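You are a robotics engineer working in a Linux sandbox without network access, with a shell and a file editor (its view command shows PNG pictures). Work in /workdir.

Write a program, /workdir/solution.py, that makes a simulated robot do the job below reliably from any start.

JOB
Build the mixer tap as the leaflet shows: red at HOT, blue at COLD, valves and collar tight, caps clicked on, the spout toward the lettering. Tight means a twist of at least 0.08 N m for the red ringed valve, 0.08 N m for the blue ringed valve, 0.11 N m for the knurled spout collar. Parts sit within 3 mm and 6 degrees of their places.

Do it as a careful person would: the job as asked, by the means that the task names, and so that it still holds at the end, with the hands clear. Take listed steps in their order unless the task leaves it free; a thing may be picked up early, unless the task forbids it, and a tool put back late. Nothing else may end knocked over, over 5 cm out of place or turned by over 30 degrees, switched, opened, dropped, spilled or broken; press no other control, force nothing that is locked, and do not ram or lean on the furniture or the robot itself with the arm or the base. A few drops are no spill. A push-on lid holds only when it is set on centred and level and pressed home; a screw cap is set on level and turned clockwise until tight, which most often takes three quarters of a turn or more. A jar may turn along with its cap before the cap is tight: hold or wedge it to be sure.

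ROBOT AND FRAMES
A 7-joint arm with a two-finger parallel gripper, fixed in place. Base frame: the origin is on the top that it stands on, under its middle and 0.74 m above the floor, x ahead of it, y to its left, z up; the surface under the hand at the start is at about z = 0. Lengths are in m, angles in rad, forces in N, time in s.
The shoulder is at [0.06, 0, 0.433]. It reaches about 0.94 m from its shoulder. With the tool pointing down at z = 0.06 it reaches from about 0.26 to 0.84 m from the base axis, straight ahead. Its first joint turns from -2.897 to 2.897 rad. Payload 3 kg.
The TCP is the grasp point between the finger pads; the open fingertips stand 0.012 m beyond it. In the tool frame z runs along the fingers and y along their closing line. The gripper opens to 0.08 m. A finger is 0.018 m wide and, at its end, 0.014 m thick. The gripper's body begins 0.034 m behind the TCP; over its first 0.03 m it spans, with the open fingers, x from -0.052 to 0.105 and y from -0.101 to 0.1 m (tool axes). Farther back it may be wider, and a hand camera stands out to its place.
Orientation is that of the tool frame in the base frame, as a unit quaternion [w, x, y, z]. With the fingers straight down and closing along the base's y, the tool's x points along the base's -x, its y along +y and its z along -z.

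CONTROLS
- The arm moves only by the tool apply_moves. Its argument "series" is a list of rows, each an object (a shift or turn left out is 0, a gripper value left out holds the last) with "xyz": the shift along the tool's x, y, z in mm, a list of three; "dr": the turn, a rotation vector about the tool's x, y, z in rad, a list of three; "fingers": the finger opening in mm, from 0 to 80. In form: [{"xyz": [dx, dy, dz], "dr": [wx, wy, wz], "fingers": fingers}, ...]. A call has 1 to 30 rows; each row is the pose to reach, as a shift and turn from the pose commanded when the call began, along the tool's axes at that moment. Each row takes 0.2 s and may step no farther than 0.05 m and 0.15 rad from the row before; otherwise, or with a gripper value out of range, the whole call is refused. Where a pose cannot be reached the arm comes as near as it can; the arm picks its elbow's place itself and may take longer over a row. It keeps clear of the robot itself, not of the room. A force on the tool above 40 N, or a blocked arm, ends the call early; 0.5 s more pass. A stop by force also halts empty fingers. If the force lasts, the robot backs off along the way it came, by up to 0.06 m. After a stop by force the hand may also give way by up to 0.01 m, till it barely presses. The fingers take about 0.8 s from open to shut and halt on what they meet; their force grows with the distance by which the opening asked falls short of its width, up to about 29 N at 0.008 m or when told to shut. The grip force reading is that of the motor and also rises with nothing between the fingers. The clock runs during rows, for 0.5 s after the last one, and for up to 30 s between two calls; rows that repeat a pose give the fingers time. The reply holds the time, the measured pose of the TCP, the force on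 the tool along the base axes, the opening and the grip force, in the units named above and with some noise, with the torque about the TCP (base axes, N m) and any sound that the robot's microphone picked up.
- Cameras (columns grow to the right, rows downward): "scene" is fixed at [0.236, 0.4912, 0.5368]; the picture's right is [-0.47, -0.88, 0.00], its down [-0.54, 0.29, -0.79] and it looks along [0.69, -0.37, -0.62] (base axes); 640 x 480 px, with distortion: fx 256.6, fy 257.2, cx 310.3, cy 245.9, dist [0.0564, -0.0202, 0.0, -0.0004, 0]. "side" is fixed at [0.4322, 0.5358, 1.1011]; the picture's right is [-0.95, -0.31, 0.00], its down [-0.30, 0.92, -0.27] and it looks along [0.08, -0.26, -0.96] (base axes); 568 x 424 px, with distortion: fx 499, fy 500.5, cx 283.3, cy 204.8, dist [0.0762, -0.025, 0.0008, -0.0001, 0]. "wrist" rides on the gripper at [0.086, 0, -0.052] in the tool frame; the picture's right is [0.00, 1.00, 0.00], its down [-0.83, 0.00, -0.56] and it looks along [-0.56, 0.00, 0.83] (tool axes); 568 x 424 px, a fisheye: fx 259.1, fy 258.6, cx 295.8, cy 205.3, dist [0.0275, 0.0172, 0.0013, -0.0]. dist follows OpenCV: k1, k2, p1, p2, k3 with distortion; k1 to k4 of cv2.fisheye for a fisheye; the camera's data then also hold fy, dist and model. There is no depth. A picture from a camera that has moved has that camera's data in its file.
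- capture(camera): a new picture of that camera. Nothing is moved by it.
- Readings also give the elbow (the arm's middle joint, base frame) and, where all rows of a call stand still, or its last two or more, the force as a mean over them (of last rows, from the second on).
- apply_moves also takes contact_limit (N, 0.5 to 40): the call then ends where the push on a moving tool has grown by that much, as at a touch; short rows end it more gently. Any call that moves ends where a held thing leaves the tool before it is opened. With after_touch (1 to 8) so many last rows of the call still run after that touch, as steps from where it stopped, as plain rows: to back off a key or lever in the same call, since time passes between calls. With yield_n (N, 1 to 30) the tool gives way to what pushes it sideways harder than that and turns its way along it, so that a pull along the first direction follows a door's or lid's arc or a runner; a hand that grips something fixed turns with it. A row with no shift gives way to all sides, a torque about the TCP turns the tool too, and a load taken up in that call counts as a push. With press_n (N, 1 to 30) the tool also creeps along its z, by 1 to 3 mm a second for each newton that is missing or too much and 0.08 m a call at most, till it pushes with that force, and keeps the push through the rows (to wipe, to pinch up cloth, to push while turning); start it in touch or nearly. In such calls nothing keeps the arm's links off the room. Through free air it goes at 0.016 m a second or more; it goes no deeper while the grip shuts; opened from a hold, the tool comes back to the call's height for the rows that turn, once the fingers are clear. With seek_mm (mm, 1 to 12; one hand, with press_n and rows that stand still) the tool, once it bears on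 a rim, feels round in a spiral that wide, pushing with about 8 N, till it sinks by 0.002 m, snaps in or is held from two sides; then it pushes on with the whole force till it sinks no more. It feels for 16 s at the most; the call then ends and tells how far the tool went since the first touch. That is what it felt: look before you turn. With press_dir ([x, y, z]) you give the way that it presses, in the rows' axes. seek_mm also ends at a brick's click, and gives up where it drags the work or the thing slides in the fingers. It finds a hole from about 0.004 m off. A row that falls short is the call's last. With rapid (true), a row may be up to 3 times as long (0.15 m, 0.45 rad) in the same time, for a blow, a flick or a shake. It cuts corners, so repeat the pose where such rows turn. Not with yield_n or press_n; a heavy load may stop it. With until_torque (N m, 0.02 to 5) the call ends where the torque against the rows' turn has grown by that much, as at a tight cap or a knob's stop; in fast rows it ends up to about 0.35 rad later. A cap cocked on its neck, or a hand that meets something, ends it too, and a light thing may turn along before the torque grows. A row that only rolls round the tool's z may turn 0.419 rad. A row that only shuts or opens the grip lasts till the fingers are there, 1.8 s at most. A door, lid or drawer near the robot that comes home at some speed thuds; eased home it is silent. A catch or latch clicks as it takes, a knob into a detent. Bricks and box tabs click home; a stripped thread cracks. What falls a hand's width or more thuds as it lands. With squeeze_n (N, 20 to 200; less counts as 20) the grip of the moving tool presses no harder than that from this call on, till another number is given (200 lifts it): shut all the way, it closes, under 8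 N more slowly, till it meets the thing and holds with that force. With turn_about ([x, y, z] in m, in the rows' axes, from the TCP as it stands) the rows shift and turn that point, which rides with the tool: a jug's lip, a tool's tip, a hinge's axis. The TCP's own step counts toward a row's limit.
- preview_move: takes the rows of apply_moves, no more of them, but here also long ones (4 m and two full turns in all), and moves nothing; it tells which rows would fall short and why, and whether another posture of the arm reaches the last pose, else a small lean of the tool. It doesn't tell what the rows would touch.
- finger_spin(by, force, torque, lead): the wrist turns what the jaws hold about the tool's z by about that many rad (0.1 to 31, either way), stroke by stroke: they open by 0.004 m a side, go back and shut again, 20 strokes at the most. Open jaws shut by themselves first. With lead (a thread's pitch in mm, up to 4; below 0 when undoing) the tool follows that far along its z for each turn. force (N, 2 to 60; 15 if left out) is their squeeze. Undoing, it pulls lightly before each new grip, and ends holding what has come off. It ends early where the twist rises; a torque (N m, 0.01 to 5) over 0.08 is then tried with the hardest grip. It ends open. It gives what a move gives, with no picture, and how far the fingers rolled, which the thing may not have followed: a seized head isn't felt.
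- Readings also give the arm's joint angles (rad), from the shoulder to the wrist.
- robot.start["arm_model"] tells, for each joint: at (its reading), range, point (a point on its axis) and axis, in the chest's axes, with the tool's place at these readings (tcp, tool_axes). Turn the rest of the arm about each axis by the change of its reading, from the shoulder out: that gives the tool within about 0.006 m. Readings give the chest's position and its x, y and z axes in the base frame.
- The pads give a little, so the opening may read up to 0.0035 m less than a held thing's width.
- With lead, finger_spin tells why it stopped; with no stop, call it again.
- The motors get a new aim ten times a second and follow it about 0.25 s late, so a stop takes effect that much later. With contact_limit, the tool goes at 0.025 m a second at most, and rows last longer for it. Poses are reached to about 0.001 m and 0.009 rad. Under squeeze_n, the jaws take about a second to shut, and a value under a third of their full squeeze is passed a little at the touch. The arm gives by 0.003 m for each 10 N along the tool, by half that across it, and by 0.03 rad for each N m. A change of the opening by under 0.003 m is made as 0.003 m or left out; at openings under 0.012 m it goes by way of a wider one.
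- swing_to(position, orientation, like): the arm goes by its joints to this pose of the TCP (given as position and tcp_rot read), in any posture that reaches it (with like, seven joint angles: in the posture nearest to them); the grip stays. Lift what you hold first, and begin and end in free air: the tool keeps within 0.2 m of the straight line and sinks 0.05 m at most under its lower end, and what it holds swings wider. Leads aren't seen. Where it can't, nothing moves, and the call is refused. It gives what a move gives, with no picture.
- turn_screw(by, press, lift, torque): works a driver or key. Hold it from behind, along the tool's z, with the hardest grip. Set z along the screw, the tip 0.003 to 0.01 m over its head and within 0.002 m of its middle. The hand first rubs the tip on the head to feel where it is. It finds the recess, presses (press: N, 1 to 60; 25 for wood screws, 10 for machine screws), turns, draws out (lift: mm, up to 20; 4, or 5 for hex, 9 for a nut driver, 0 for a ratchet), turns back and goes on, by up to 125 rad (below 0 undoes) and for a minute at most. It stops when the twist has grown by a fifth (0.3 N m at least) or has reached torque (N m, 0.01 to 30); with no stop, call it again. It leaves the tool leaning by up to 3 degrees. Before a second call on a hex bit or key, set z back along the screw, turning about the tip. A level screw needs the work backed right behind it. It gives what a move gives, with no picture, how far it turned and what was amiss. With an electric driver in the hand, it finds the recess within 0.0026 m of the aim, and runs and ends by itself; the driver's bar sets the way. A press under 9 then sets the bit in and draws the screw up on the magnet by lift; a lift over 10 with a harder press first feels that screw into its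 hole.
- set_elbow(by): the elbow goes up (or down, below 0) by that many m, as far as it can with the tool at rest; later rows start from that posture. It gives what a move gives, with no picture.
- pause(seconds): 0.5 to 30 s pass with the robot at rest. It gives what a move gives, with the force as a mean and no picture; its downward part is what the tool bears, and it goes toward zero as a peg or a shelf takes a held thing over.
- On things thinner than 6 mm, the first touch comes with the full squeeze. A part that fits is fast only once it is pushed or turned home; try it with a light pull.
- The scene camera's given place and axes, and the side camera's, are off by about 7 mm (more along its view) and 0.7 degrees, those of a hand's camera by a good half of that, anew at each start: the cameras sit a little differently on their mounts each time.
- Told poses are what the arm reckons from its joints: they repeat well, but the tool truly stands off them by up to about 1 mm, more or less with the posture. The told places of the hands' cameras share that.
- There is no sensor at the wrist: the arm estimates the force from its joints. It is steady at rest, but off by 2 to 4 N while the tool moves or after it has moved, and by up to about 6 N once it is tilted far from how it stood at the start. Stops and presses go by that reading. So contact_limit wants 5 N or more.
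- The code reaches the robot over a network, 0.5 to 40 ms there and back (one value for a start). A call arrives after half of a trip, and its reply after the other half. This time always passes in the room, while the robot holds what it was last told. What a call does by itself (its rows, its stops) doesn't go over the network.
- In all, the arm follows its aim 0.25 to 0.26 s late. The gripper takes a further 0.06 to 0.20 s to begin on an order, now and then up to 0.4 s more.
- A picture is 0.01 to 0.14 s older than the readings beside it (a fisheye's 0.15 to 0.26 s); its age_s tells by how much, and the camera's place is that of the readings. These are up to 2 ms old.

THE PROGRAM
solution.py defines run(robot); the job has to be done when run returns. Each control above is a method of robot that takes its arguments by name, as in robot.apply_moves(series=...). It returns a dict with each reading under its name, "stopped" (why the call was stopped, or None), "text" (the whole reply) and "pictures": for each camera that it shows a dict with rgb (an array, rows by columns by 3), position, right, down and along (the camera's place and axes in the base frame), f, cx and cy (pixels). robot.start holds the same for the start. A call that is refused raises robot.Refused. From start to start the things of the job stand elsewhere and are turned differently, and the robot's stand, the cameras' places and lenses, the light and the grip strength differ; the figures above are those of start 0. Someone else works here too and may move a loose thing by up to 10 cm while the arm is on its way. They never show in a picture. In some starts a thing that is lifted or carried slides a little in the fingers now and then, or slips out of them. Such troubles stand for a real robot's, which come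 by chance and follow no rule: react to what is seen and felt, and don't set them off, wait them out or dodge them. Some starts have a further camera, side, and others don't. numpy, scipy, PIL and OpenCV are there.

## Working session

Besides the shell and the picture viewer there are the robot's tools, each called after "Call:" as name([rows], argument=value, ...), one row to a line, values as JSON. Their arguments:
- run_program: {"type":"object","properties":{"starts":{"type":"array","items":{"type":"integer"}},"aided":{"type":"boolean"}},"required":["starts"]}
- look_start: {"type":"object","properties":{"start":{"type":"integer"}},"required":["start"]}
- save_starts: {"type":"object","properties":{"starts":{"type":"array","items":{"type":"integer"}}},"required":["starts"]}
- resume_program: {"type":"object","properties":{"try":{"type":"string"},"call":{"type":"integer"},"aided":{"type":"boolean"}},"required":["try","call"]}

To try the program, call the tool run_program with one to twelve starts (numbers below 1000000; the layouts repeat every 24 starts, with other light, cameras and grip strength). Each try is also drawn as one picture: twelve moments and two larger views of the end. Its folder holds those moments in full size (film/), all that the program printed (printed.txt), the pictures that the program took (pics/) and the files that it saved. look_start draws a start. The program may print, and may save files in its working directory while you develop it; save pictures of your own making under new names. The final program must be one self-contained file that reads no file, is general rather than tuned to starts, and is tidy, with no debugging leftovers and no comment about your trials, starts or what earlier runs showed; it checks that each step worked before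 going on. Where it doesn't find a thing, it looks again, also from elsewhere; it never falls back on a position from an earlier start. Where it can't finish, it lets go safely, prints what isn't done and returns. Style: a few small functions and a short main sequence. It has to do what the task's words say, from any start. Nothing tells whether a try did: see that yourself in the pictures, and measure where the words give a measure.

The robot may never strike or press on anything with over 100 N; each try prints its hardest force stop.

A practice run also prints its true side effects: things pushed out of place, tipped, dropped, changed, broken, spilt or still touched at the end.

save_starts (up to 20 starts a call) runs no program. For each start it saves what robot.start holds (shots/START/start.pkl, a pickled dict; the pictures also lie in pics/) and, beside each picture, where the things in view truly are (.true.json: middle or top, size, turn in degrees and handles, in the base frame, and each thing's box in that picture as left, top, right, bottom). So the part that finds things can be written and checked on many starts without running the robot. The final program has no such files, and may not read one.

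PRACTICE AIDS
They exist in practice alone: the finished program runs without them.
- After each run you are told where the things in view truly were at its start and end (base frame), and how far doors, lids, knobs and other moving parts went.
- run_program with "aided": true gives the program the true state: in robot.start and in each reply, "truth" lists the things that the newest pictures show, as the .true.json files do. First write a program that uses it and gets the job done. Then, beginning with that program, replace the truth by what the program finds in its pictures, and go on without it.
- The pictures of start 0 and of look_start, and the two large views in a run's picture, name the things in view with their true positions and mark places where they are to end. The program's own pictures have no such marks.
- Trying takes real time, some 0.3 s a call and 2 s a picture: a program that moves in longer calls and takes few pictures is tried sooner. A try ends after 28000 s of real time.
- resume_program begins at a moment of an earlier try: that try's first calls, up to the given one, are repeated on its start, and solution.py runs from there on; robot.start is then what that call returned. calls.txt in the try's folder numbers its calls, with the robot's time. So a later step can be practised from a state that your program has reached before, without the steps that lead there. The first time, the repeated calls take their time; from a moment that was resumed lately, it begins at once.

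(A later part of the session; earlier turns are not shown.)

```bash
cd /workdir; cat src/e_see.py; cat tmp/mk_rake.py; cat tmp/t65.py
```

```text
# ---------------------------------------------------------------- finding the tap and the leaflet

def tap_lines(picture, tap):
    """The marks of those edges of the tap that a picture should show."""
    return FIXTURE_LINES[picture.shows(apply(tap, FIXTURE_LINES[:, 0]), moved(tap, FIXTURE))]


def shift_tap(picture, tap, reach):
    """How well the tap fits one picture near a guess, and its pose there."""
    marks = tap_lines(picture, tap)
    if len(marks) < 80:
        return 0.0, tap
    shifts = np.vstack([level_shifts(reach, 2) + height * UP for height in np.arange(-12, 13, 4)])
    tap = pose(shifts[picture.edge_match(apply(tap, marks), shifts, 2).argmax()]) @ tap
    tap = refine([picture], tap_lines, tap, tap, [6, 6, 6, 0.01, 0.01, 0.04], (5, 3, 2))
    marks = tap_lines(picture, tap)
    return picture.edge_match(apply(tap, marks), np.zeros((1, 3)))[0] / max(len(marks), 80), tap


def spot_tap(picture):
    """The tap's pose from the red and the blue dot on its plate, or None."""
    dots = [picture.hit(picture.blobs(picture.paint[..., paint] > 0.5, 60, 900), PLATE_TOP) for paint in (RED, BLUE)]
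    guesses = [pose((red + blue) / 2, azimuth(blue - red) * UP) @ pose(-DOTS.mean(0))
               for red, blue in itertools.product(*dots) if abs(norm(blue - red) - norm(DOTS[1] - DOTS[0])) < 15]
    score, tap = likeliest([shift_tap(picture, guess, 6) for guess in guesses], default=(0, None))
    return pose(tap[:3, 3] * [1, 1, 0], azimuth(tap[:, 0]) * UP) if score > 0.4 else None


def calibrate(pictures, tap):
    """The tap's pose and the camera's true seat on the hand, from pictures taken from several sides."""
    def solved(change):
        return tap @ pose((*change[:2], 0), change[2] * UP), pose(change[3:6], change[6:])

    def misses(change):
        place, mount = solved(change)
        return np.concatenate([view(place, picture.told @ mount) for picture, view in views])

    fits = [(picture, *shift_tap(picture, tap, 22)) for picture in pictures]
    views = [(picture, edge_misses(picture, tap_lines(picture, own), own, 1.5))
             for picture, score, own in fits if score > 0.4]
    if len(views) < 3:
        raise Trouble("the tap does not show clearly")
    values, spreads = np.zeros(9), np.array([20, 20, 0.05, 6, 6, 8, 0.01, 0.01, 0.01])
    for scale in (20, 5, 1.5, 0.5):
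        values = adjust(misses, spreads, values, scale)
    return solved(values * spreads)


def spot_leaflet(pictures, tap):
    """The leaflet's pose, or None: it is pale along its foot, with the green table before and beside it."""
    def greenness(points):
        points = points + shifts[:, None]
        return np.max([sample(table, view.project(points)) for table, view in zip(tables, pictures)], axis=0).mean(1)

    def lines(picture, place):
        return edges[picture.shows(apply(place, edges[:, 0]), moved(tap, FIXTURE))]

    xs, depths = np.linspace(-200, 200, 21), np.linspace(5, 50, 5)
    pale = apply(LEAFLET_LEAN, np.vstack([grid(xs, [0], [6]), grid([-204, 204], [0], depths)]))
    green = np.vstack([grid(xs, [-6], [0]), grid([-218, 218], depths - 5, [0])])
    edges = apply(LEAFLET_LEAN, np.vstack([stroke((-210, 0, 0), (210, 0, 0), 6)]
                                          + [stroke((x, 0, 0), (x, 0, 120), 6) for x in (-210, 210)]))
    shifts = grid(np.arange(-420, 221, 6), np.arange(165, 310, 5), [0]) @ tap[:3, :3].T
    tables = [picture.paint[..., GREEN] * picture.bare(moved(tap, FIXTURE)) for picture in pictures]
    options = []
    for place in tap @ spin(np.arange(-0.4, 0.41, 0.04)):
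        scores = (1 - greenness(apply(place, pale))) * greenness(apply(place, green))
        options.append((scores.max(), pose(shifts[scores.argmax()]) @ place))
    score, place = likeliest(options)
    return refine(pictures, lines, place, place, [8, 8, 0, 0, 0, 0.03], (6, 4, 2)) if score > 0.4 else None


# ---------------------------------------------------------------- finding the parts

SURE, LIKELY = 0.42, 0.25         # scores of a match


def rests(kind, upset):
    """The poses in which a part may rest on a level top, each with a point on its axis that it may be noticed by."""
    if kind in VALVES:
        flat, propped = (pointing((0, 0, 10.5), (np.cos(up), 0, np.sin(up)), UP) for up in (0, 0.6))
        lying = (flat, 36), (propped, 36), (flat, 3)
        return [(pose(), 36)] + [(turn @ rest, height) for rest, height in lying for turn in spins(24)]
    return [(turn @ kind.resting(tilt), kind.height / 2 if tilt else kind.height - 4)
            for tilt in kind.tilts if kind in upset or not tilt
            for turn in spins(24)[:24 if tilt == 90 else 6 if kind is HANDLE else 1]]


def polish(pictures, thing, solid):
    """The thing's pose fitted to the edges in some pictures, with its score there."""
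    kind = thing.kind
    pictures = [picture for picture in pictures if picture.shows(thing.points[::5]).mean() > 0.4]
    if not pictures:
        return Thing(kind, thing.pose)
    if kind is SPOUT and thing.upright:
        places = thing.pose @ spin(np.arange(-0.3, 0.31, 0.02))
        pivot = place = hunt(pictures, kind, places, solid, level_shifts(2, 1)).pose
        spreads = [1, 1, 1, 0.015, 0.03, 0.03]
    else:
        place = hunt(pictures, kind, [thing.pose], solid, level_shifts(4, 1.5)).pose
        propped = kind in VALVES and thing.lies and abs(place[2, 2]) > 0.1
        pivot = pointing(Thing(kind, place).middle, UP, place[:3, 2 if thing.lies else 0])
        spreads = [3, 3, 3 * propped, 0, 0.2 * propped, 0.15 * (thing.lies or kind.symmetry < 24)]
    place = refine(pictures, lambda picture, at: visible_lines(picture, kind, at, solid), place, pivot, spreads)
    return Thing(kind, place, score=match(pictures, kind, place, solid)[0],
                 marks=max(len(visible_lines(picture, kind, place, solid)) for picture in pictures))


def identify(pictures, picture, spot, level, kinds, upset, solid, reach=8):
    """The parts that may explain what one of some pictures shows at a spot, if they rest at some level."""
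    options, pixel = [], picture.project(spot)
    for kind in kinds:
        for rest, height in rests(kind, upset):
            point = apply(rest, height * UP[None])[0]
            place = pose(picture.hit(pixel, point[2] + level) - point) @ rest
            in_sight = picture.shows(apply(place, height * UP[None]), solid)[0]
            if in_sight and distance(solid, apply(place, kind.points)).min() > 1 - reach:
                options.append(hunt([picture], kind, [place], solid, level_shifts(reach, 2)))
    options = sorted(options, key=lambda thing: -thing.score)[:6 if set(kinds) & upset else 3]
    options = [polish(pictures, thing, solid) for thing in options if thing.score > 0.15]
    return [thing for thing in options if distance(solid, thing.points).min() > (-8 if thing.kind in VALVES else -4)]


def recognise(pictures, thing, upset, solid):
    """What some close pictures show in the place of a thing: the thing itself, or one that it was mistaken for."""
    options = [polish(pictures, thing, solid)]
    if thing.kind not in VALVES:
        kinds = [kind for kind in alike(thing.kind) if kind not in VALVES]
        others = identify(pictures, pictures[-1], options[0].middle, thing.points[:, 2].min(), kinds, upset, solid)
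        options += [other for other in others if other.score > SURE and other.merit > options[0].merit + 0.015]
    return max(options, key=lambda option: option.merit)


def patches(pictures, paint, solid):
    """The spots at which some pictures show a part's worth of a paint, with those pictures, the best seen first."""
    found = []
    for picture in pictures:
        if paint == PLAIN:
            pixels = picture.blobs(blur((1 - picture.paint[..., GREEN]) * picture.bare(solid), 1.5) > 0.5, 200, 3000)
        else:
            pixels = picture.blobs(picture.paint[..., paint] > 0.5, 20, 900)
        found += [(spot, picture) for spot in picture.hit(pixels, 12)
                  if norm(spot - picture.eye) < 1.7 * picture.eye[2]]
    return sorted(found, key=lambda patch: norm((patch[0] - patch[1].eye) * [2, 2, 1]))


def overlap(one, other):
    axis = np.outer(np.linspace(0.1, 0.9, 7) * one.kind.height, UP)
    return distance(other.solid, apply(one.pose, axis)).min() < 1


def distinct(options, known):
    """Of some rival readings, the likely ones that overlap neither a better one nor a known thing."""
    things = []
    for thing in sorted(options, key=lambda thing: -thing.merit):
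        if thing.score > LIKELY and not any(overlap(thing, other) for other in things + known):
            things.append(thing)
    return things


def sort_out(pictures, world):
    """The parts that some pictures show besides the known ones, the surest first."""
    solid = world.solid()
    options = [Thing(kind, place, score=match(pictures, kind, place, solid)[0])
               for kind in VALVES for place in world.tap @ pose(RACK_HOLES)]
    for paint, kinds in PAINTED.items():
        tried = []
        for spot, picture in patches(pictures, paint, solid):
            sure = sum((thing.solid for thing in options if thing.score > SURE), [])
            explained = hidden(sure, spot[None] - 8 * UP, picture.eye)[0]
            if not explained and sum(norm(spot - old) < 10 for old in tried) < 2:
                found = identify(pictures, picture, spot, 0, kinds, world.upset, solid)
                options += found
                tried += [spot] * bool(found)
    return distinct(options, world.things)


def search_tops(pictures, world, kind):
    """A list with the part of a kind that lies on the tap's plate, body or rack, if there is one."""
    solid, options = world.solid(), []
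    tops = [grid(np.arange(-140, 141, 35), (-47, 47), [PLATE_TOP]), grid((-140, 140), [0], [PLATE_TOP]),
            grid((-45, 45), [0], [50]), grid(np.arange(-50, 171, 36), [135], [RACK_TOP])]
    for top in apply(world.tap, np.vstack(tops)):
        views = [picture for picture in pictures if picture.shows(top[None] + 10 * UP, solid)[0]]
        if views:
            picture = min(views, key=lambda view: norm(view.eye - top))
            options += identify(pictures, picture, top + 10 * UP, top[2], [kind], world.upset, solid, reach=24)
    return [thing for thing in distinct(options, world.things)[:1] if thing.score > SURE + 0.1]


def open_spots(world, shoulder):
    """The spots of the table where a part may lie within the arm's reach, open to the sky."""
    spots = apply(world.tap, grid(np.arange(-540, 541, 20), np.arange(-340, 301, 20), [10]))
    room = distance(world.furniture(), spots + np.outer([0, 75, 150], UP)[:, None]).min(0)
    return spots[(room > 14) & (norm((spots - shoulder)[:, :2], axis=1) < 880)]


def unseen(pictures, spots, solid):
    """Those of some spots that no picture shows well: from steeply above, and well within its frame."""
    for picture in pictures:
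        rims = (spots + 25 * spins(4)[:, None, :3, 0]).reshape(-1, 3)
        seen = picture.shows(rims).reshape(4, -1).all(0) & picture.shows(spots, solid)
        spots = spots[~seen | (norm(spots - picture.eye, axis=1) > 1.55 * picture.eye[2])]
    return spots


def green_map(pictures, spots, solid):
    """How green some pictures show each of a grid of spots; near pictures count most."""
    flat = spots.reshape(-1, 3)
    weights = [picture.shows(flat, solid) * (200 / norm(flat - picture.eye, axis=1)) ** 4 for picture in pictures]
    greens = [sample(picture.paint[..., GREEN], picture.project(spots)).ravel() for picture in pictures]
    green = (np.multiply(weights, greens).sum(0) + 1e-4) / (np.sum(weights, axis=0) + 3e-4)
    return green.reshape(spots.shape[:2]).astype(np.float32)


def fallen_spouts(pictures, world):
    """The likeliest readings of the spout lying flat, where it is not green along its middle but green beside it."""
    def greenness(points):
        return np.mean([np.roll(green, -cell, (0, 1)) for cell in np.round(points[:, :2] / 4).astype(int)], axis=0)

    xs, ys = np.arange(-800, 800, 4), np.arange(-700, 600, 4)
    spots = grid(xs, ys, [0])
    green = green_map(pictures, apply(world.tap, spots + 15 * UP).reshape(len(xs), -1, 3), world.solid())
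    marks = np.vstack([stroke(a, b, 20) for a, b in zip(SPOUT_PATH, SPOUT_PATH[1:])])
    across = np.cross(marks[:, 1] - marks[:, 0], (0, 1, 0))
    across *= 24 / norm(across, axis=1, keepdims=True)
    options = []
    for turn, side in itertools.product(spins(60), (-1, 1)):
        rest = turn @ pose(14 * UP, (0, np.radians(91), 0)) @ spin(side * np.pi / 2)
        left, middle, right = (greenness(apply(rest, marks[:, 0] + offset * across)) for offset in (-1, 0, 1))
        scores = left * right * (1 - middle) ** 2
        place = world.tap @ pose(spots[scores.argmax()]) @ rest
        if scores.max() > 0.1 and distance(world.solid(), apply(place, marks[:, 0])).min() > 0:
            options.append(Thing(SPOUT, place, score=scores.max()))
    return sorted(options, key=lambda spout: -spout.score)[:3]


def spot_spout(pictures, world):
    """The spout as some pictures may show it: standing in the rack or the tap, or lying on the table."""
    solid = world.solid()
    standing = [hunt(pictures, SPOUT, world.tap @ pose(hole) @ spins(48) @ SPOUT_SAG, solid, level_shifts(3, 3), 3)
                for hole in (SPOUT_HOLE, SPOUT_SEAT)]
    lying = [polish(pictures, spout, solid) for spout in fallen_spouts(pictures, world)]
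    options = [polish(pictures, spout, solid) for spout in standing] + sorted(lying, key=lambda spout: spout.score)[-1:]
    print("DBG spouts", [round(spout.score, 2) for spout in options])
    return sorted((spout for spout in options if spout.score > SURE - 0.04), key=lambda spout: -spout.score)


def spot_flange(picture, tool, grasp):
    """How clearly the held spout's flange stands out before a plain ground, and the grasp that it then hangs by."""
    def lines(view, at):
        marks = visible_lines(view, SPOUT, at, [])
        return marks[marks[:, 0, 2] < 43]

    rim, place = spins(48)[:, :3, 0], tool @ inv(grasp)
    rim = rim[picture.shows(apply(place, 14 * rim + 31 * UP), moved(place, SPOUT.solid))]
    if not len(rim):
        return 0.0, grasp
    turns = grid(np.arange(-0.04, 0.041, 0.002), np.arange(-0.15, 0.151, 0.002), [0])
    places = tool @ pose(turn=turns) @ inv(grasp)
    bands = np.log([sample(picture.tone, picture.project(apply(places, radius * rim + 31 * UP))) + 15
                    for radius in (12.5, 14.5, 16.5, 18.5)])
    inside, _, outside, beyond = np.minimum(norm(bands - bands[1], axis=-1), 0.3).mean(-1)
    scores = inside - outside - beyond / 2 - 0.1 * norm(turns, axis=1)
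    place = refine([picture], lines, places[scores.argmax()], tool, [0, 0, 0, 0.01, 0.01, 0], (1.5, 1.5))
    return scores.max() / 0.3, inv(place) @ tool


def spot_held(picture, kind, tool, grasp, solid):
    """How well a held part matches near the grasp last known, and the grasp by which it then sits in the fingers."""
    shifts = grid(np.arange(-9, 9.1, 0.75), (-1, 0, 1), np.arange(-9, 12.1, 0.75)) @ tool[:3, :3].T
    options, painted = [], kind in VALVES + CAPS
    for tilt in np.arange(-4, 5) * (0.02 if kind is SPOUT else 0.08):
        place = tool @ pose(turn=(0, tilt, 0)) @ inv(grasp)
        scores = match([picture], kind, place, solid, shifts, painted=painted)
        scores -= 0.03 * np.log1p(norm(shifts, axis=1)) + 0.15 * np.sqrt(abs(tilt))
        options.append((scores.max(), pose(shifts[scores.argmax()]) @ place))
    place = refine([picture], lambda view, at: visible_lines(view, kind, at, solid), likeliest(options)[1], tool,
                   [1, 1, 1, 0.01, 0.015, 0.01])
    return match([picture], kind, place, solid, painted=painted)[0], inv(place) @ tool
import re
src=''.join(open(f'/workdir/src/{n}.py').read() for n in 'a_geo b_model c_arm d_plan e_pic e_see e_eyes f_job'.split())
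fn=re.search(r'def best_rake.*?\n\n\n',src,re.S)[0].replace('def best_rake','def out_rake').replace('arm.shoulder - thing.middle','thing.middle - arm.shoulder').replace('[0, 40, 80]','[0, 40, LEN[0]]')
src+='\n\nLEN=[80]\n'+fn+'''
def run(robot):
    global best_rake
    F=Fitter(robot); a,w,E=F.arm,F.world,F.eyes
    E.find_all(); R=lambda t:norm((t.middle-a.shoulder)[:2])
    t=max((t for t in w.things if t.kind not in VALVES and t.kind is not SPOUT),key=R); kind=t.kind
    step=[s for g in STAGES for s in g if s.kind is kind][0]
    goal=880+50*np.random.default_rng(int(1000*a.joints.sum())%1000).random()
    keep=best_rake; best_rake=out_rake
    for _ in range(4):
        for _ in range(2):
            t=max(w.loose(kind),key=R); E.inspect(t)
            if t in w.things: break
        print('OUT',kind.name,round(R(t)),'goal',round(goal))
        if R(t)>goal-15: break
        LEN[0]=min(85,goal-R(t)+22)
        try: F.rake(t)
        except Trouble as e: print('out trouble',e); F.recover()
    best_rake=keep
    for o in w.loose(kind):
        if o is not t: o.fitted=True
    for k in range(3):
        try: F.fetch(step,40); F.set_aside(); print('FETCHED',k); break
        except Trouble as e: print('fetch trouble',e); F.recover()
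'''
open('/workdir/solution.py','w').write(src+open('/workdir/src/x_rec.py').read())
from st import *
ims=[]
for a in sys.argv[1:]:
    run,ks=a.split(':'); R=Run(run)
    for k in map(int,ks.split(',')):
        st=R.log[k]['state']; p=R.pic(k); im=vis.load(R.files[k])['rgb'].copy(); L=st['tool']@inv(st['grasp'])
        t=R.truth(k).get('swan neck spout')
        print(run,k,'est mid',np.round(apply(L,np.array([[55.5,0,100.5]]))[0],1),'est tilt',round(np.degrees(np.arccos(min(1,L[2,2]))),1),t and (np.round(1000*np.array(t['centre'])),t['tilt'],t['yaw'],t['foot_top_z']))
        big=cv2.resize(im[90:400,200:390],None,fx=2,fy=2,interpolation=cv2.INTER_CUBIC)
        for q in p.project(apply(L,visible_lines(p,SPOUT,L,[])[:,0])): cv2.circle(big,(int((q[0]-200+.25)*2*8),int((q[1]-90+.25)*2*8)),5,(255,255,0),-1,cv2.LINE_AA,3)
        cv2.putText(big,f'{run[-2:]}:{k}',(5,20),0,.7,(255,255,0),2); ims.append(big)
cv2.imwrite('a.png',np.hstack(ims)[...,::-1])
```

```bash
cd /workdir; cat src/c_arm.py
```

```text
# ---------------------------------------------------------------- the arm

FINGER_POINTS, PALM_POINTS = skin(FINGER, 7), skin(PALM + CAMERA_CASE, 15)
# The wrist and the forearm as balls: on the tool's axis (z, radius), and from the wrist joint on
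# (share of the way to the elbow, offset along that joint's axis, radius).
WRIST_BALLS = np.array([(-135, 50), (-185, 58), (-240, 60)])
FOREARM_BALLS = np.array([(0, 0, 66), (0, 85, 58), (0.25, 75, 52), (0.5, 30, 62), (0.75, 0, 65)])
BALL_RADII = np.concatenate([WRIST_BALLS[:, 1], FOREARM_BALLS[:, 2]])
ELBOW_RADIUS = 90


def finger_points(opening):
    """Points on both fingers, for one opening or many."""
    one = FINGER_POINTS + np.multiply.outer(opening, [0, 0.5, 0])[..., None, :]
    return np.concatenate([one, one * [1, -1, 1]], axis=-2)


def gap(solid, points):
    """Least distance of each set of points from a solid and from the table."""
    return np.minimum(distance(solid, points, 22), points[..., 2]).min(-1)


def tightness(gaps, wanted):
    """The cost of keeping less of a gap than is wanted."""
    return np.where(gaps > 0.4, 4 * np.maximum(1 - gaps / wanted, 0) ** 2, np.inf)


def stopped_by(reply, *reasons):
    return any(reason in (reply["stopped"] or "") for reason in reasons)


class Linkage:
    """A model of the arm's joints and links, to tell what it can reach."""

    def __init__(self, start):
        model = start["arm_model"]
        chest = pose(1000 * np.array(start["chest position"]))
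        chest[:3, :3] = np.transpose(start["chest axes"])
        self.zero = np.array(model["at"])
        self.points = apply(chest, 1000 * np.array(model["point"]))
        self.axes = np.array(model["axis"]) @ chest[:3, :3].T
        self.rest = chest @ pointing(1000 * np.array(model["tcp"]), model["tool_axes"][2], model["tool_axes"][0])
        self.low, self.high = np.array(model["range"]).T
        self.low[3], self.high[5] = 0.6, 2.3        # the elbow stays bent, and the wrist does not fold back
        self.mid_roll = (self.low[6] + self.high[6]) / 2
        self.shoulder = self.points[0]
        self.balked = []          # the postures that the arm has failed to take

    def chain(self, joints):
        """The tool's poses, and a point and the direction of each axis, for many postures."""
        frame, points, axes = np.tile(np.eye(4), (len(joints), 1, 1)), [], []
        for point, axis, angle in zip(self.points, self.axes, (joints - self.zero).T):
            points.append(frame[:, :3, :3] @ point + frame[:, :3, 3])
            axes.append(frame[:, :3, :3] @ axis)
            step = pose(turn=np.outer(angle, axis))
            step[:, :3, 3] = point - step[:, :3, :3] @ point
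            frame = frame @ step
        return frame @ self.rest, np.stack(points, 1), np.stack(axes, 1)

    def solve(self, goals, joints, inset=0.0, relax=0.0):
        """Postures near some others for many tool poses, and by how much they miss.

        The joints keep an inset off their ends; relax draws the upper arm's and the forearm's twist toward none.
        """
        for round_ in range(24):
            tools, points, axes = self.chain(joints)
            error = np.hstack([(goals - tools)[:, :3, 3] / 300, turn_of(goals @ inv(tools))])
            jacobian = np.concatenate([np.cross(axes, tools[:, None, :3, 3] - points) / 300, axes], axis=2)
            draw = np.array([0, 0, 1, 0, 0.6, 0, 0]) * relax * 0.6 ** max(round_ - 8, 0)
            stiffness = jacobian @ jacobian.transpose(0, 2, 1) + np.diag(draw + 0.004)
            step = np.linalg.solve(stiffness, jacobian @ error[..., None] - (draw * joints)[..., None])[..., 0]
            joints = joints + step / np.maximum(abs(step).max(1, keepdims=True) / 0.4, 1)
            joints[:, :6] = np.clip(joints[:, :6], self.low[:6] + inset, self.high[:6] - inset)
        joints[:, 6] = (joints[:, 6] - self.mid_roll + np.pi) % (2 * np.pi) - np.pi + self.mid_roll
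        return joints, norm(error, axis=1)

    def postures(self, goals):
        """Elbow-up postures for many tool poses, and how strained each is (infinite if out of reach)."""
        joints = np.tile([0, 0.4, 0, 1.8, 0, 0.9, 0], (len(goals), 1))
        joints[:, 0] = azimuth((goals[:, :3, 3] - 200 * goals[:, :3, 2] - self.shoulder).T)
        roll = inv(self.chain(joints)[0]) @ goals
        joints[:, 6] = np.arctan2(roll[:, 1, 0] - roll[:, 0, 1], roll[:, 0, 0] + roll[:, 1, 1])
        joints, misses = self.solve(goals, joints, relax=0.05)
        margin = np.minimum(joints - self.low, self.high - joints)
        strain = (np.maximum(1 - margin / 0.35, 0) ** 2).sum(1) * 3 + 0.3 * (joints[:, [2, 4]] ** 2).sum(1)
        strain += tightness(distance(POLE, self.chain(joints)[1][:, 3], 200) - ELBOW_RADIUS, 40)
        strain += sum(8 * (abs(joints - balked).max(1) < 0.4) for balked in self.balked)
        return joints, np.where((misses < 0.004) & (margin.min(1) > 0.06), strain, np.inf)

    def body_gap(self, solid, tools, joints):
        """How far the palm, wrist and forearm keep from a solid, at tool poses near those of some postures."""
        posed, points, axes = self.chain(joints)
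        forearm = points[:, 4:5] + FOREARM_BALLS[:, :2] @ np.stack([points[:, 3] - points[:, 4], axes[:, 5]], axis=1)
        wrist = apply(tools, np.outer(WRIST_BALLS[:, 0], UP))
        balls = np.concatenate([wrist, forearm + (tools - posed)[:, None, :3, 3]], axis=1)
        links = (np.minimum(distance(solid, balls, 100), balls[..., 2]) - BALL_RADII).min(1)
        return np.minimum(links, gap(solid, apply(tools, PALM_POINTS)))


class Arm(Linkage):
    """The robot's moves and readings."""

    def __init__(self, robot):
        super().__init__(robot.start)
        self.robot = robot
        self.held = self.grasp = self.held_width = None
        self.heard = ""
        self.note(robot.start)

    def note(self, reply):
        """Take in a reply's readings, and notice when a held thing is gone."""
        w, x, y, z = reply["tcp_rot"]
        self.tool = pose(1000 * np.array(reply["position"]), Rotation.from_quat([x, y, z, w]).as_rotvec())
        self.joints = np.array(reply["joint angles"])
        self.width = 1000 * reply["width"]
        self.pressing = norm(reply["contact_force"]) > 13
        self.heard += reply.get("heard") or ""
        if self.held and (self.width < self.held_width - 6 or stopped_by(reply, "left the tool")):
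            lost, self.held = self.held, None
            raise Slipped(f"the {lost.kind.name} slipped out of the fingers")
        return reply

    def do(self, control, **arguments):
        try:
            return self.note(getattr(self.robot, control)(**arguments))
        except self.robot.Refused as refusal:
            raise Trouble(f"the robot refused a move ({refusal})") from refusal

    @property
    def load(self):
        """The pose of the held thing."""
        return self.tool @ inv(self.grasp)

    def is_at(self, goal, shift=6, turn=0.06):
        step = inv(self.tool) @ goal
        return norm(step[:3, 3]) < shift and norm(turn_of(step)) < turn

    def wait(self):
        return self.do("pause", seconds=0.5)

    def fingers(self, opening):
        self.do("apply_moves", series=[{"fingers": float(np.clip(opening, 0, 80))}] * 2)

    def push(self, force, **options):
        """Press straight down with a force."""
        down = self.tool[:3, :3].T @ -UP
        self.do("apply_moves", series=[{}] * 8, press_n=force, press_dir=down.tolist(), **options)

    def follow(self, goals, touch=None):
        """Move through tool poses that lie close together, or till a touch of so many N; whether it was stopped."""
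        options = {"contact_limit": touch} if touch else {}
        for first in range(0, len(goals), 30):
            part = goals[first:first + 30]
            rows = [{"xyz": step[:3, 3].tolist(), "dr": turn_of(step).tolist()} for step in inv(self.tool) @ part]
            reply = self.do("apply_moves", series=rows, **options)
            if not touch and stopped_by(reply, "passed its limit", "blocked"):
                raise Trouble("the hand met something")
            if reply["stopped"] or norm((self.tool - part[-1])[:3, 3]) > 8:
                return bool(reply["stopped"])
        return False

    def line(self, goal, stride=30, touch=None):
        """Move straight to a tool pose; whether a touch stopped it."""
        step = inv(self.tool) @ goal
        count = int(max(norm(step[:3, 3]) / stride, norm(turn_of(step)) / 0.12)) + 1
        share = np.arange(1, count + 1)[:, None] / count
        return self.follow(self.tool @ pose(share * step[:3, 3], share * turn_of(step)), touch)

    def rise(self, height):
        self.line(lift(height) @ self.tool)

    def settle(self, goal, point=(0, 0, 0), within=0.4):
        """Correct the tool's pose till a point that rides with it is where it should be."""
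        for _ in range(8):
            if norm(apply(self.tool - goal, np.array([point]))[0, :2]) < within and self.is_at(goal, 1, 0.015):
                break
            if self.line(goal, touch=12) or self.pressing:
                break

    def lower(self, depth, stride=30):
        """Go down by a depth or till something bears the hand; a first touch may be a false one."""
        goal = lift(-depth) @ self.tool
        for _ in range(2):
            if not self.line(goal, stride, touch=6) or self.tool[2, 3] < goal[2, 3] + 3:
                break

    def costs(self, solid, tools, opening):
        """How awkward it is to stand at each of some tool poses (infinite where it can't be done)."""
        costs = tightness(distance(solid, apply(tools, finger_points(opening)), 6).min(1), 6)
        free = np.isfinite(costs)
        free[free] = gap(solid, apply(tools[free], PALM_POINTS[::4])) > 0.4
        costs[~free] = np.inf
        if free.any():
            joints, strain = self.postures(tools[free])
            costs[free] += strain + tightness(self.body_gap(solid, tools[free], joints), 12)
            costs[free] += 0.05 * abs(joints - self.joints).max(1)
        return costs

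    def clearance(self, solid, knots):
        """How much room a way through some postures lacks, all its postures, and the gaps of body and fingers."""
        points = finger_points(self.width)
        if self.held:
            points = np.vstack([points, apply(inv(self.grasp), self.held.kind.points)])
        knots = np.clip(knots, self.low - 0.2, self.high)
        path = np.vstack([np.linspace(a, b, int(abs(b - a).max() / 0.02) + 2) for a, b in zip(knots, knots[1:])])
        tools = self.chain(path)[0]
        gaps = np.column_stack([self.body_gap(solid, tools, path), gap(solid, apply(tools, points))])
        wanted = 20
        for end in (0, -1):
            away = norm((tools - tools[end])[:, :3, 3], axis=1, keepdims=True)
            wanted = np.minimum(wanted, gaps[end] - 1.5 + 0.1 * away + np.clip(-gaps[end], 0, away / 2))
        return (wanted - gaps).max(), path, gaps

    def way_up(self, solid, tool, joints, height):
        """Postures that lead from a tool pose up to a height: straight, backward or by a step aside."""
        options = []
        for shift in [np.zeros(3), -70 * tool[:3, 2], *60 * spins(8)[:, :3, 0]]:
            out = pose(shift) @ tool
            goals = np.array([out, lift(max(height - out[2, 3], 0)) @ out])
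            knots = [joints, *self.solve(goals, np.array([joints, joints]), inset=0.1)[0]]
            options.append((self.clearance(solid, knots)[0], knots))
            if options[-1][0] <= 0:
                break
        return cheapest(options)[1]

    def balk(self, goal, reason):
        """Give up on a tool pose, and shun postures like its own for the rest of the step."""
        self.balked.append(self.postures(goal[None])[0][0])
        raise Trouble(reason)

    def route(self, solid, goal):
        """The postures along the lowest way to a goal that keeps clear of a solid."""
        end, options = self.postures(goal[None])[0][0], []
        for rise in (0, 35, 70, 110, 160, 220, 290):
            height = min(self.tool[2, 3], goal[2, 3]) + rise
            knots = self.way_up(solid, self.tool, self.joints, height) + self.way_up(solid, goal, end, height)[::-1]
            lack, path, gaps = self.clearance(solid, knots)
            if (gaps > gaps[[0, -1]].min(0, initial=5) - 2).all():
                options.append((lack, path))
                if lack <= 0:
                    break
        if not options:
            self.balk(goal, "there is no free way for the hand")
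        return cheapest(options)[1]

    def pass_through(self, postures, goal):
        """Move the tool along the way that it takes in some postures, and on to a goal."""
        tools = self.chain(postures)[0]
        steps = inv(tools[:-1]) @ tools[1:]
        effort = np.cumsum(np.maximum(norm(steps[:, :3, 3], axis=1) / 24, norm(turn_of(steps), axis=1) / 0.1))
        self.follow(np.concatenate([tools[1:][np.diff(effort.astype(int), prepend=0) > 0], [goal]]))

    def travel(self, solid, goal, opening=None):
        """Move through free air to a tool pose; the fingers narrow to an opening before that, or widen to it after."""
        if opening is not None and opening < self.width - 1:
            self.fingers(opening)
        for attempt in range(3):
            if attempt or abs(self.joints[2]) > 1.5:
                self.unwind(solid)
            self.pass_through(self.route(solid, goal), goal)
            if self.is_at(goal):
                break
            print("DBG travel short", attempt, np.round(inv(self.tool) @ goal, 2)[:3, 3], np.round(self.joints, 2))
        else:
            self.balk(goal, "the arm did not get where it was sent")
        if opening is not None and abs(opening - self.width) > 1:
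            self.fingers(opening)
        self.raise_elbow()

    def raise_elbow(self):
        """Bring the elbow up to where the planned postures have it, if it has wandered off."""
        now, planned = self.chain(np.array([self.joints, self.postures(self.tool[None])[0][0]]))[1][:, 3]
        if planned[2] > now[2] + 15 and norm(planned - now) > 90:
            self.do("set_elbow", by=(planned[2] - now[2]) / 1000)
            print("DBG elbow", round(norm(planned - now)), round(norm(planned - self.chain(self.joints[None])[1][0, 3])))

    def ease_wrist(self):
        """Roll the hand halfway back to the middle of its range."""
        self.line(self.tool @ spin((self.mid_roll - self.joints[6]) / 2))

    def climb(self, solid, hang, relaxed):
        """Rise till the hand, and what hangs so far below it, can swing freely to a relaxed posture."""
        for attempt in range(4):
            way = self.clearance(solid, self.way_up(solid, self.tool, self.joints, 340 + hang))[1]
            self.pass_through(way, self.chain(way[-1:])[0][0])
            height = self.tool[2, 3] - hang
            if height > 300 or attempt and height > 190 and self.clearance(solid, [self.joints, relaxed])[0] <= 0:
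                return
            self.do("set_elbow", by=0.2)
            self.line(self.tool @ spin(0.4 * np.sign(self.mid_roll - self.joints[6])))
        raise Trouble("the arm cannot rise from where it is")

    def unwind(self, solid):
        """Rise well clear of everything and take a relaxed posture there."""
        print("DBG unwind", np.round(self.joints, 2))
        hang = max(self.tool[2, 3] - apply(self.load, self.held.kind.points)[:, 2].min(), 0) if self.held else 0
        relaxed = np.array([azimuth(self.tool[:3, 3] - self.shoulder), 0, 0, 2.3, 0, np.pi - 2.3, self.mid_roll])
        self.climb(solid, hang, relaxed)
        home = lift(hang) @ self.chain(relaxed[None])[0][0]
        x, y, z, w = Rotation.from_matrix(home[:3, :3]).as_quat()
        for _ in range(2):
            try:
                self.note(self.robot.swing_to(position=(home[:3, 3] / 1000).tolist(), orientation=[w, x, y, z],
                                              like=relaxed.tolist()))
                break
            except self.robot.Refused:
                print("DBG swing refused", np.round(self.joints, 2))
                self.line(home)
                self.do("set_elbow", by=0.2)
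```

```bash
cd /workdir; cat src/b_model.py; sed -n 1,30p src/a_geo.py
```

```text
# ---------------------------------------------------------------- what the things are like

# The hand, in the tool frame. A finger is given from the face of its pad.
FINGER = box(-9, 9, 0, 14, -8, 12) + box(-10, 10, 2, 21, -18, -8) + box(-10.5, 10.5, 4, 26, -34, -18)
PALM = (box(-21, 21, -101, 101, -46, -34) + box(-32, 32, -102, 102, -105, -46) + box(-52, -30, -16, 16, -84, -44)
        + box(-36, 36, -94, -45, -150, -105) + box(-8, 8, 45, 100, -122, -105))
CAMERA_CASE = box(69, 106, -17, 17, -86, -47) + box(30, 70, -12, 12, -105, -70)
CAMERA = pointing((86, 0, -52), (-0.5618, 0, 0.8272), (0, 1, 0))

# The robot's own pole, foot, plate and column, in the base frame.
POLE = drum(40, 100, 900, x=-170, y=180)
STAND = POLE + drum(120, 0, 72) + box(-201, 151, -131, 221, 72, 101) + drum(90, 100, 520, x=60)

# The tap's frame: origin on the table under the middle port, x from HOT to COLD, y away from the lettering.
PLATE_TOP, RACK_TOP, PORT_TOP, NECK_TOP = 28.0, 36.0, 74.0, 78.6
HOT, COLD = -90.0, 90.0
DOTS = np.array([(-114, -48, PLATE_TOP), (66, -48, PLATE_TOP)])
RACK_HOLES = np.array([(-40, 135, 16), (30, 135, 16)])
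SPOUT_HOLE, SPOUT_SEAT = (160, 135, 6), (0, 0, 65)
FIXTURE = (box(-160, 160, -70, 70, 0, PLATE_TOP) + box(-115, 115, -23, 23, PLATE_TOP, 50)
           + drum(20, 50, PORT_TOP, HOT) + drum(20, 50, PORT_TOP, COLD) + drum(16, 50, NECK_TOP)
           + box(-70, 190, 110, 160, 0, RACK_TOP) + box(-182, 182, -11, 11, 0, 4) + box(-92, 212, 124, 146, 0, 4))
FIXTURE_LINES = np.vstack([rectangle(-160, 160, -70, 70, PLATE_TOP), rectangle(-70, 190, 110, 160, RACK_TOP),
                           circle(12.8, NECK_TOP), circle(16, NECK_TOP)]
                          + [circle(11, z, x, y) for x, y, z in DOTS]
                          + [circle(9.5, RACK_TOP, x, y) for x, y, _ in RACK_HOLES]
                          + [circle(radius, PORT_TOP, x) for radius in (10.6, 20) for x in (HOT, COLD)])
WALL = box(-900, 900, 440, 600, 0, 1200)

# The leaflet's frame: origin under the middle of its front edge, y backward.
LEAFLET_LEAN = pose(turn=(-0.468, 0, 0))
LEAFLET = moved(LEAFLET_LEAN, box(-212, 212, 0, 30, 0, 300)) + box(-212, 212, 100, 195, 0, 190)
BEHIND_RACK = moved(pose((-110, 190, 0)), LEAFLET)

GREEN, PLAIN, RED, BLUE, BRASS = range(5)


@dataclass(eq=False)
class Grasp:
    """A way to hold a part."""
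    tool: np.ndarray              # the tool's pose in the part's frame
    width: float
    cost: float = 0.0


def leaning(degrees):
    """The hand pointing down a part's axis, but leaning by so much toward its camera."""
    return pose(turn=(0, np.radians(degrees), 0)) @ pose(turn=(np.pi, 0, 0))


def from_above(tips, width, cost=0.0, frame=np.eye(4)):
    """Grasps across an upright part, with the fingertips at a height over its foot."""
    leans = np.array([0, -10, 10, -18, 18, -25, 25, -32, 32, -40, -48])
    heights = tips + 12 * np.cos(np.radians(leans)) + 9 * abs(np.sin(np.radians(leans)))
    return [Grasp(frame @ lift(height) @ leaning(lean), width, cost + (lean / 25) ** 2)
            for height, lean in zip(heights, leans)]


def turning_holds(width, *heights):
    """Grasps for a round part that has tumbled; the slanting ones let it be given a quarter turn to another rest."""
    leans = 36, 40, 45, -58, -62, 90, -90, 126, 130, 135, -148, -152, 180
    return [Grasp(lift(height) @ leaning(lean) @ pose((side, 0, -back)), width, abs(side) / 5 + back / 8)
            for height, lean, side, back in grid(heights, leans, (0, -4, 4), (3, 6, 8.5))]


@dataclass(eq=False)
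class Kind:
    """A kind of part, in its own frame: origin in the middle of its foot, z up its axis."""
    name: str
    profile: list                 # out over the foot, up and in over the top: (radius, height, paint up to here)
    grasps: list                  # those with which it can be fitted
    holds: list = field(default_factory=list)     # further ones that only serve to move it
    tubes: list = field(default_factory=list)
    symmetry: int = 24
    chrome: bool = False
    tilts: tuple = (0, 90, 180)   # in degrees, at which it may rest on a level top, the handiest first

    def __post_init__(self):
        self.bands = [(*a[:2], *b) for a, b in zip(self.profile, self.profile[1:])]
        self.solid = sum((drum(min(r0, r1), z0, z1) for r0, z0, r1, z1, _ in self.bands if z1 > z0 + 1), self.tubes)
        self.points = skin(self.solid, 7)
        self.height = self.points[:, 2].max()
        slopes = np.array([np.arctan2(z1 - z0, r1 - r0) for r0, z0, r1, z1, _ in self.bands])
        creases = np.concatenate([[True], abs(np.diff(slopes)) > 0.5, [True]])
        self.rings = np.vstack([circle(r, z) for (r, z, _), crease in zip(self.profile, creases) if crease and r > 0])
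        patches = [(circle((r0 + r1) / 2, (z0 + z1) / 2)[::2, 0], slope, paint)
                   for (r0, z0, r1, z1, paint), slope in zip(self.bands, slopes) if paint is not None]
        self.dabs = np.vstack([points for points, _, _ in patches])     # points whose paint is known
        self.normals = np.vstack([points * [1, 1, 0] / np.hypot(*points[0, :2]) * np.sin(slope) - UP * np.cos(slope)
                                  for points, slope, _ in patches])
        self.paints = np.concatenate([[paint] * len(points) for points, _, paint in patches])

    def resting(self, tilt):
        """The part's pose on a level top at a tilt, with its middle over the origin and its x upward."""
        place = pose(turn=(0, -np.radians(tilt), 0)) @ lift(-self.height / 2)
        return lift(-apply(place, self.points)[:, 2].min()) @ place

    def lines(self, eye):
        """The marks of the edges that the part may show to an eye."""
        marks = [self.rings] + [flanks(r0, z0, r1, z1, eye) for r0, z0, r1, z1, _ in self.bands if z1 > z0 + 0.4]
        for middle, (radius, _, half), _ in self.tubes:
            marks.append(apply(middle, flanks(radius, -half, radius, half, apply(inv(middle), eye[None])[0])))
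        return np.vstack(marks)


def valve_holds():
    """Grasps for a valve that lies in a narrow place: end to end, from the side, nose to shoulder, or by a pinch."""
    across, along = (np.pi / 2, -np.pi / 2), (0, np.pi)
    ends = [Grasp(pose((up, side, 34.5)) @ leaning(90) @ spin(turn + skew), 69,
                  1 + abs(side) / 4 + up / 10 + 10 * abs(skew))
            for up, side, turn, skew in grid((4.2, 6), (0, -3.5, 3.5, -7, 7), across, (0, -0.15, 0.15))]
    sides = [Grasp(pose((3.5 + abs(lean) / 15, 0, height)) @ leaning(90 + lean) @ spin(turn + skew), width,
                   cost + (lean / 30) ** 2 + 8 * abs(skew))
             for height, width, cost in ((27, 24, 0), (10, 18, 1.5), (3, 18, 3), (50, 8, 2.5), (60, 8, 3))
             for lean, turn, skew in grid((0, -20, 20, -38, 38), along, (0, -0.2, 0.2))]
    shoulders = [Grasp(pose((16.8, side, 19.1)) @ leaning(90) @ spin(turn), 38.2, 3.5 + abs(side) / 4)
                 for side, turn in grid((0, -3.5, 3.5), across)]
    places = np.vstack([grid([6], [18], (15, 30)), grid((48, 54, 60, 65), [8], (-15, -30, -45))])
    pinches = [Grasp(lift(height) @ leaning(90 + lean) @ spin(turn) @ lift(depth - 12), width, 6.5 - depth / 2)
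               for height, width, lean in places for turn, depth in grid(along, (2.8, 5))]
    return ends + sides + shoulders + pinches


def valve_kind(name, paint):
    profile = [(7.2, 0, None), (8.7, 2, None), (8.7, 6, paint), (9, 6, None), (9, 20, BRASS), (11.3, 20, None),
               (11.3, 33.5, BRASS), (8.3, 33.5, BRASS), (8.3, 38.2, paint), (4, 38.2, paint), (4, 54, BRASS),
               (3.7, 68.8, BRASS), (0, 68.8, None)]
    slanting = [Grasp(pose((5.8 * np.sign(lean), 0, 31)) @ leaning(lean), 24, (lean / 60) ** 2)
                for lean in (42, 48, 55, 65, 78, 90, -55, -65, -78, -90)]
    return Kind(name, profile, from_above(24, 24) + slanting, valve_holds(), tilts=(90, 0))


def cap_kind(name, paint):
    return Kind(name, [(4.3, 0, None), (10.5, 0, paint), (10.5, 11.5, paint), (6, 13.5, paint), (0, 14, paint)],
                from_above(2.3, 21) + from_above(4.5, 21, 0.5), turning_holds(21, 6, 8))


def handle_kind():
    arm = rod((12.5, 0, 9), (21, 0, 9), 3.3) + rod((21.5, 0, 9), (27.2, 0, 9), 5.2)
    diagonal = spin(np.pi / 4)
    return Kind("handle", [(12.5, 0, None), (12.5, 18, None), (5.7, 18, PLAIN)],
                from_above(2.5, 29, 0, diagonal) + from_above(5, 29, 0.5, diagonal) + from_above(4, 57, 2),
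                tubes=sum((moved(quarter, arm) for quarter in spins(4)), []), symmetry=4, chrome=True, tilts=(0,))


def spout_kind():
    profile = [(8.3, 0, None), (9.8, 2, None), (9.8, 30, BRASS), (13.3, 30, None), (13.3, 35, None),
               (12.2, 41, None), (10.5, 42, None)]
    arch = [from_above(177, 22, frame=pose((38, 0, 0), turn * UP)) for turn in (np.pi, 0)]
    riser = [Grasp(lift(height) @ spin(side + roll) @ pose((5.5, 0, 0)) @ leaning(lean), 22,
                   3 + abs(height - 125) / 8 + 3 * abs(roll))
             for height, side, roll, lean in
             grid((125, 117, 133), (np.pi / 2, -np.pi / 2), (0, -0.3, 0.3), (56, 66, 78, 90))]
    tubes = sum((rod(a, b, 10.5) for a, b in zip(SPOUT_PATH, SPOUT_PATH[1:])), drum(12, 106, 124, 110))
    return Kind("spout", profile, arch[0] + riser, arch[0] + arch[1], tubes, symmetry=1)


SPOUT_PATH = [(0, 0, 42), *[(55 - 55 * np.cos(a), 0, 136 + 55 * np.sin(a)) for a in np.linspace(0, np.pi, 13)],
              (110, 0, 124)]
SPOUT_SAG = lift(20) @ pose(turn=(0, 0.07, 0)) @ lift(-20)      # it leans by its weight, within the play of its seat

RED_VALVE, BLUE_VALVE = VALVES = valve_kind("red valve", RED), valve_kind("blue valve", BLUE)
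RED_CAP, BLUE_CAP = CAPS = cap_kind("red cap", RED), cap_kind("blue cap", BLUE)
HANDLE, SPOUT = handle_kind(), spout_kind()
SHROUD = Kind("shroud", [(14, 0, None), (20, 0, PLAIN), (20, 20, PLAIN), (18.3, 22.4, None), (15.5, 23.8, None),
                         (4.5, 24, PLAIN)], from_above(4.5, 40), turning_holds(40, 9, 13), chrome=True)
BUSH = Kind("bush", [(10.3, 0, None), (12.2, 0, PLAIN), (12.2, 40, PLAIN), (10.3, 40, PLAIN)],
            from_above(31.5, 25), turning_holds(25, 22, 30), tilts=(0, 90))
COLLAR = Kind("collar", [(17.5, 0, None), (21, 0, PLAIN), (21, 23, PLAIN), (17, 27, PLAIN), (11.5, 27, PLAIN)],
              from_above(10, 42), turning_holds(42, 10, 15), chrome=True)
PAINTED = {RED: (RED_VALVE, RED_CAP), BLUE: (BLUE_VALVE, BLUE_CAP), PLAIN: (SHROUD, HANDLE, COLLAR, BUSH)}
PAIRS = SHROUD, HANDLE


def alike(kind):
    """The kinds of part that have the same paint as one."""
    return next(kinds for kinds in PAINTED.values() if kind in kinds)


@dataclass(eq=False)
class Thing:
    """A part in the room."""
    kind: Kind
    pose: np.ndarray
    fitted: bool = False
    score: float = 0.0            # how well it matched the pictures
    marks: int = 100              # how many of its edges' marks they showed

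    @property
    def merit(self):
        """What counts among rival readings: one that explains more is better, and chrome never matches as well."""
        return self.score * (self.marks / 100) ** 0.1 * (1.1 if self.kind.chrome else 1)

    @property
    def lies(self):
        return abs(self.pose[2, 2]) < 0.97

    @property
    def upright(self):
        return self.pose[2, 2] > 0.97

    @property
    def rank(self):
        """Which of its kind's rests it is in."""
        return np.argmin(abs(np.cos(np.radians(self.kind.tilts)) - self.pose[2, 2]))

    @property
    def solid(self):
        return moved(self.pose, self.kind.solid)

    @property
    def points(self):
        return apply(self.pose, self.kind.points)

    @property
    def middle(self):
        return self.points.mean(0)


def shifted(kind, old, new):
    """How far a part has moved, its turn about its axis aside."""
    return norm(apply(old - new, np.outer([0, kind.height], UP)), axis=1).max()


class World:
    """What is known of the room."""

    def __init__(self):
        self.tap = self.leaflet = None
        self.things = []
        self.upset = set()        # the kinds of part that may have tumbled

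    def furniture(self):
        """All that is solid but the parts. Till the leaflet is seen, the hand keeps out of the room behind the rack."""
        if self.tap is None:
            return STAND
        backdrop = moved(self.tap, BEHIND_RACK) if self.leaflet is None else moved(self.leaflet, LEAFLET)
        return STAND + moved(self.tap, FIXTURE + WALL) + backdrop

    def solid(self, *without):
        return sum((thing.solid for thing in self.things if thing not in without), self.furniture())

    def loose(self, kind):
        return [thing for thing in self.things if thing.kind is kind and not thing.fitted]

    def missing(self, kind):
        return (2 if kind in PAIRS else 1) - sum(thing.kind is kind for thing in self.things)

    def forget(self, kind):
        self.things = [thing for thing in self.things if thing not in self.loose(kind)]
"""Builds the mixer tap in the leaflet's order: valves, shrouds, handles, caps, bush, collar, spout.

The tap and its parts are found by matching models of them to the pictures of the hand's camera. Grasps and ways
are chosen against a model of the hand, the arm and all that was seen. Each step is checked, and tried again if
it went wrong. Lengths are in mm and angles in rad; poses are 4x4 matrices.
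"""
import contextlib
import functools
import itertools
from dataclasses import dataclass, field, replace

import cv2
import numpy as np
from numpy.linalg import inv, norm
from scipy.spatial.transform import Rotation


class Trouble(Exception):
    """A step did not go as it should; it may be tried again."""


class Slipped(Trouble):
    """The held thing is gone from the fingers."""


SETBACKS = Trouble, ValueError, IndexError, cv2.error       # the last three come of pictures that show too little


def cheapest(options, **default):
    """Of some tuples, the one that begins with the least cost."""
```

```bash
cd /workdir; cp -r src src_bak_063; cd tmp; cat sb.py; cat st.py; cat t64.py
```

```text
def sub(f,a,b):
    p=f'/workdir/src/{f}.py'; s=open(p).read(); assert s.count(a)==1,(f,a,s.count(a)); open(p,'w').write(s.replace(a,b))
from vt import *
import vt, glob, re
vt.load_src('e_see','e_eyes','f_job'); from vt import *
KIND={k.name:k for k in NAMES.values()}
def pose_of(t):
    p=np.array(t['centre'])*1000; a=np.radians(t['yaw']); k=NAMES.get(t['name'])
    if k is SPOUT: return pose([*p[:2],t['foot_top_z'][0]*1000+1],(a-np.pi/2)*UP)@pose((-56,0,0))
    if t['tilt']>30:
        u=np.radians(t['tilt']); d=np.array([np.sin(a)*np.sin(u),-np.cos(a)*np.sin(u),np.cos(u)]); return pointing(p-k.height/2*d,d,UP)
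    return pose([*p[:2],t['foot_top_z'][0]*1000],a*UP)
class Run:
    def __init__(s,name):
        s.dir=sorted(glob.glob(f'/workdir/runs/*{name}'))[-1]; s.start=int(s.dir.split('start')[-1])
        s.log=pickle.load(open(s.dir+'/log.pkl','rb'))
        f=[x for x in sorted(glob.glob(s.dir+'/pics/*wrist.png'),key=lambda x:int(x.split('/')[-1].split('_')[0])) if not x.split('/')[-1].startswith('000')]
        s.files=f[-len(s.log):] if len(f)>=len(s.log) else f+[None]*(len(s.log)-len(f))
    def pic(s,k):
        st=s.log[k]['state']; return Picture(vis.load(s.files[k]),st['mount'],st['green'],st['width'])
    def fitter(s,k):
        st=s.log[k]['state']
        start=pickle.load(open(s.dir+'/start.pkl','rb')) if glob.glob(s.dir+'/start.pkl') else pickle.load(open(f'/workdir/shots/{s.start%24}/start.pkl','rb'))
        F=Fitter.__new__(Fitter); F.robot=types.SimpleNamespace(start=start); F.arm=a=Arm(F.robot); F.world=w=World()
        F.eyes=E=Eyes.__new__(Eyes); E.arm,E.world,E.mount,E.green=a,w,st['mount'],st['green']
        w.tap,w.leaflet=st['tap'],st['leaflet']; w.things=[Thing(KIND[n],p,f,sc) for n,p,f,sc in st['things']]
        a.tool,a.joints,a.width,a.grasp=st['tool'],st['joints'],st['width'],st['grasp']
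        if st['held']: a.held=Thing(KIND[st['held']],a.load); a.held_width=a.width
        return F
    def truth(s,k): return {t['name']:t for t in s.log[k]['truth'] or []}
def desc(r):
    return 'inf' if not r.grasp else f"{r.cost:.1f}(w{r.grasp.width:.0f} o{r.opening:.0f} t{np.degrees(np.arccos(min(1,-r.tool[2,2]))):.0f})"
STEP={str(s):s for g in STAGES for s in g}
from st import *
R=Run(sys.argv[1]); ims=[]
for k,l in enumerate(R.log):
    if 'rake' in l['tag'] or 'stand_spout' in l['tag'] or 'spout_in_hand' in l['tag']:
        T=R.truth(k); st=l['state']
        print(k,l['tag'][1:4],[(n.split()[-1],np.round(1000*np.array(t['centre'])).tolist(),t['tilt']) for n,t in T.items() if 'swan' in n or norm(t['centre'][:2])>.8 and 'leaf' not in n])
        if st and st['held']:
            im=vis.load(R.files[k])['rgb'].copy(); cv2.putText(im,str(k),(5,20),0,.7,(255,255,0),2); ims.append(im)
cv2.imwrite('a.png',np.hstack(ims[:3])[...,::-1])
```

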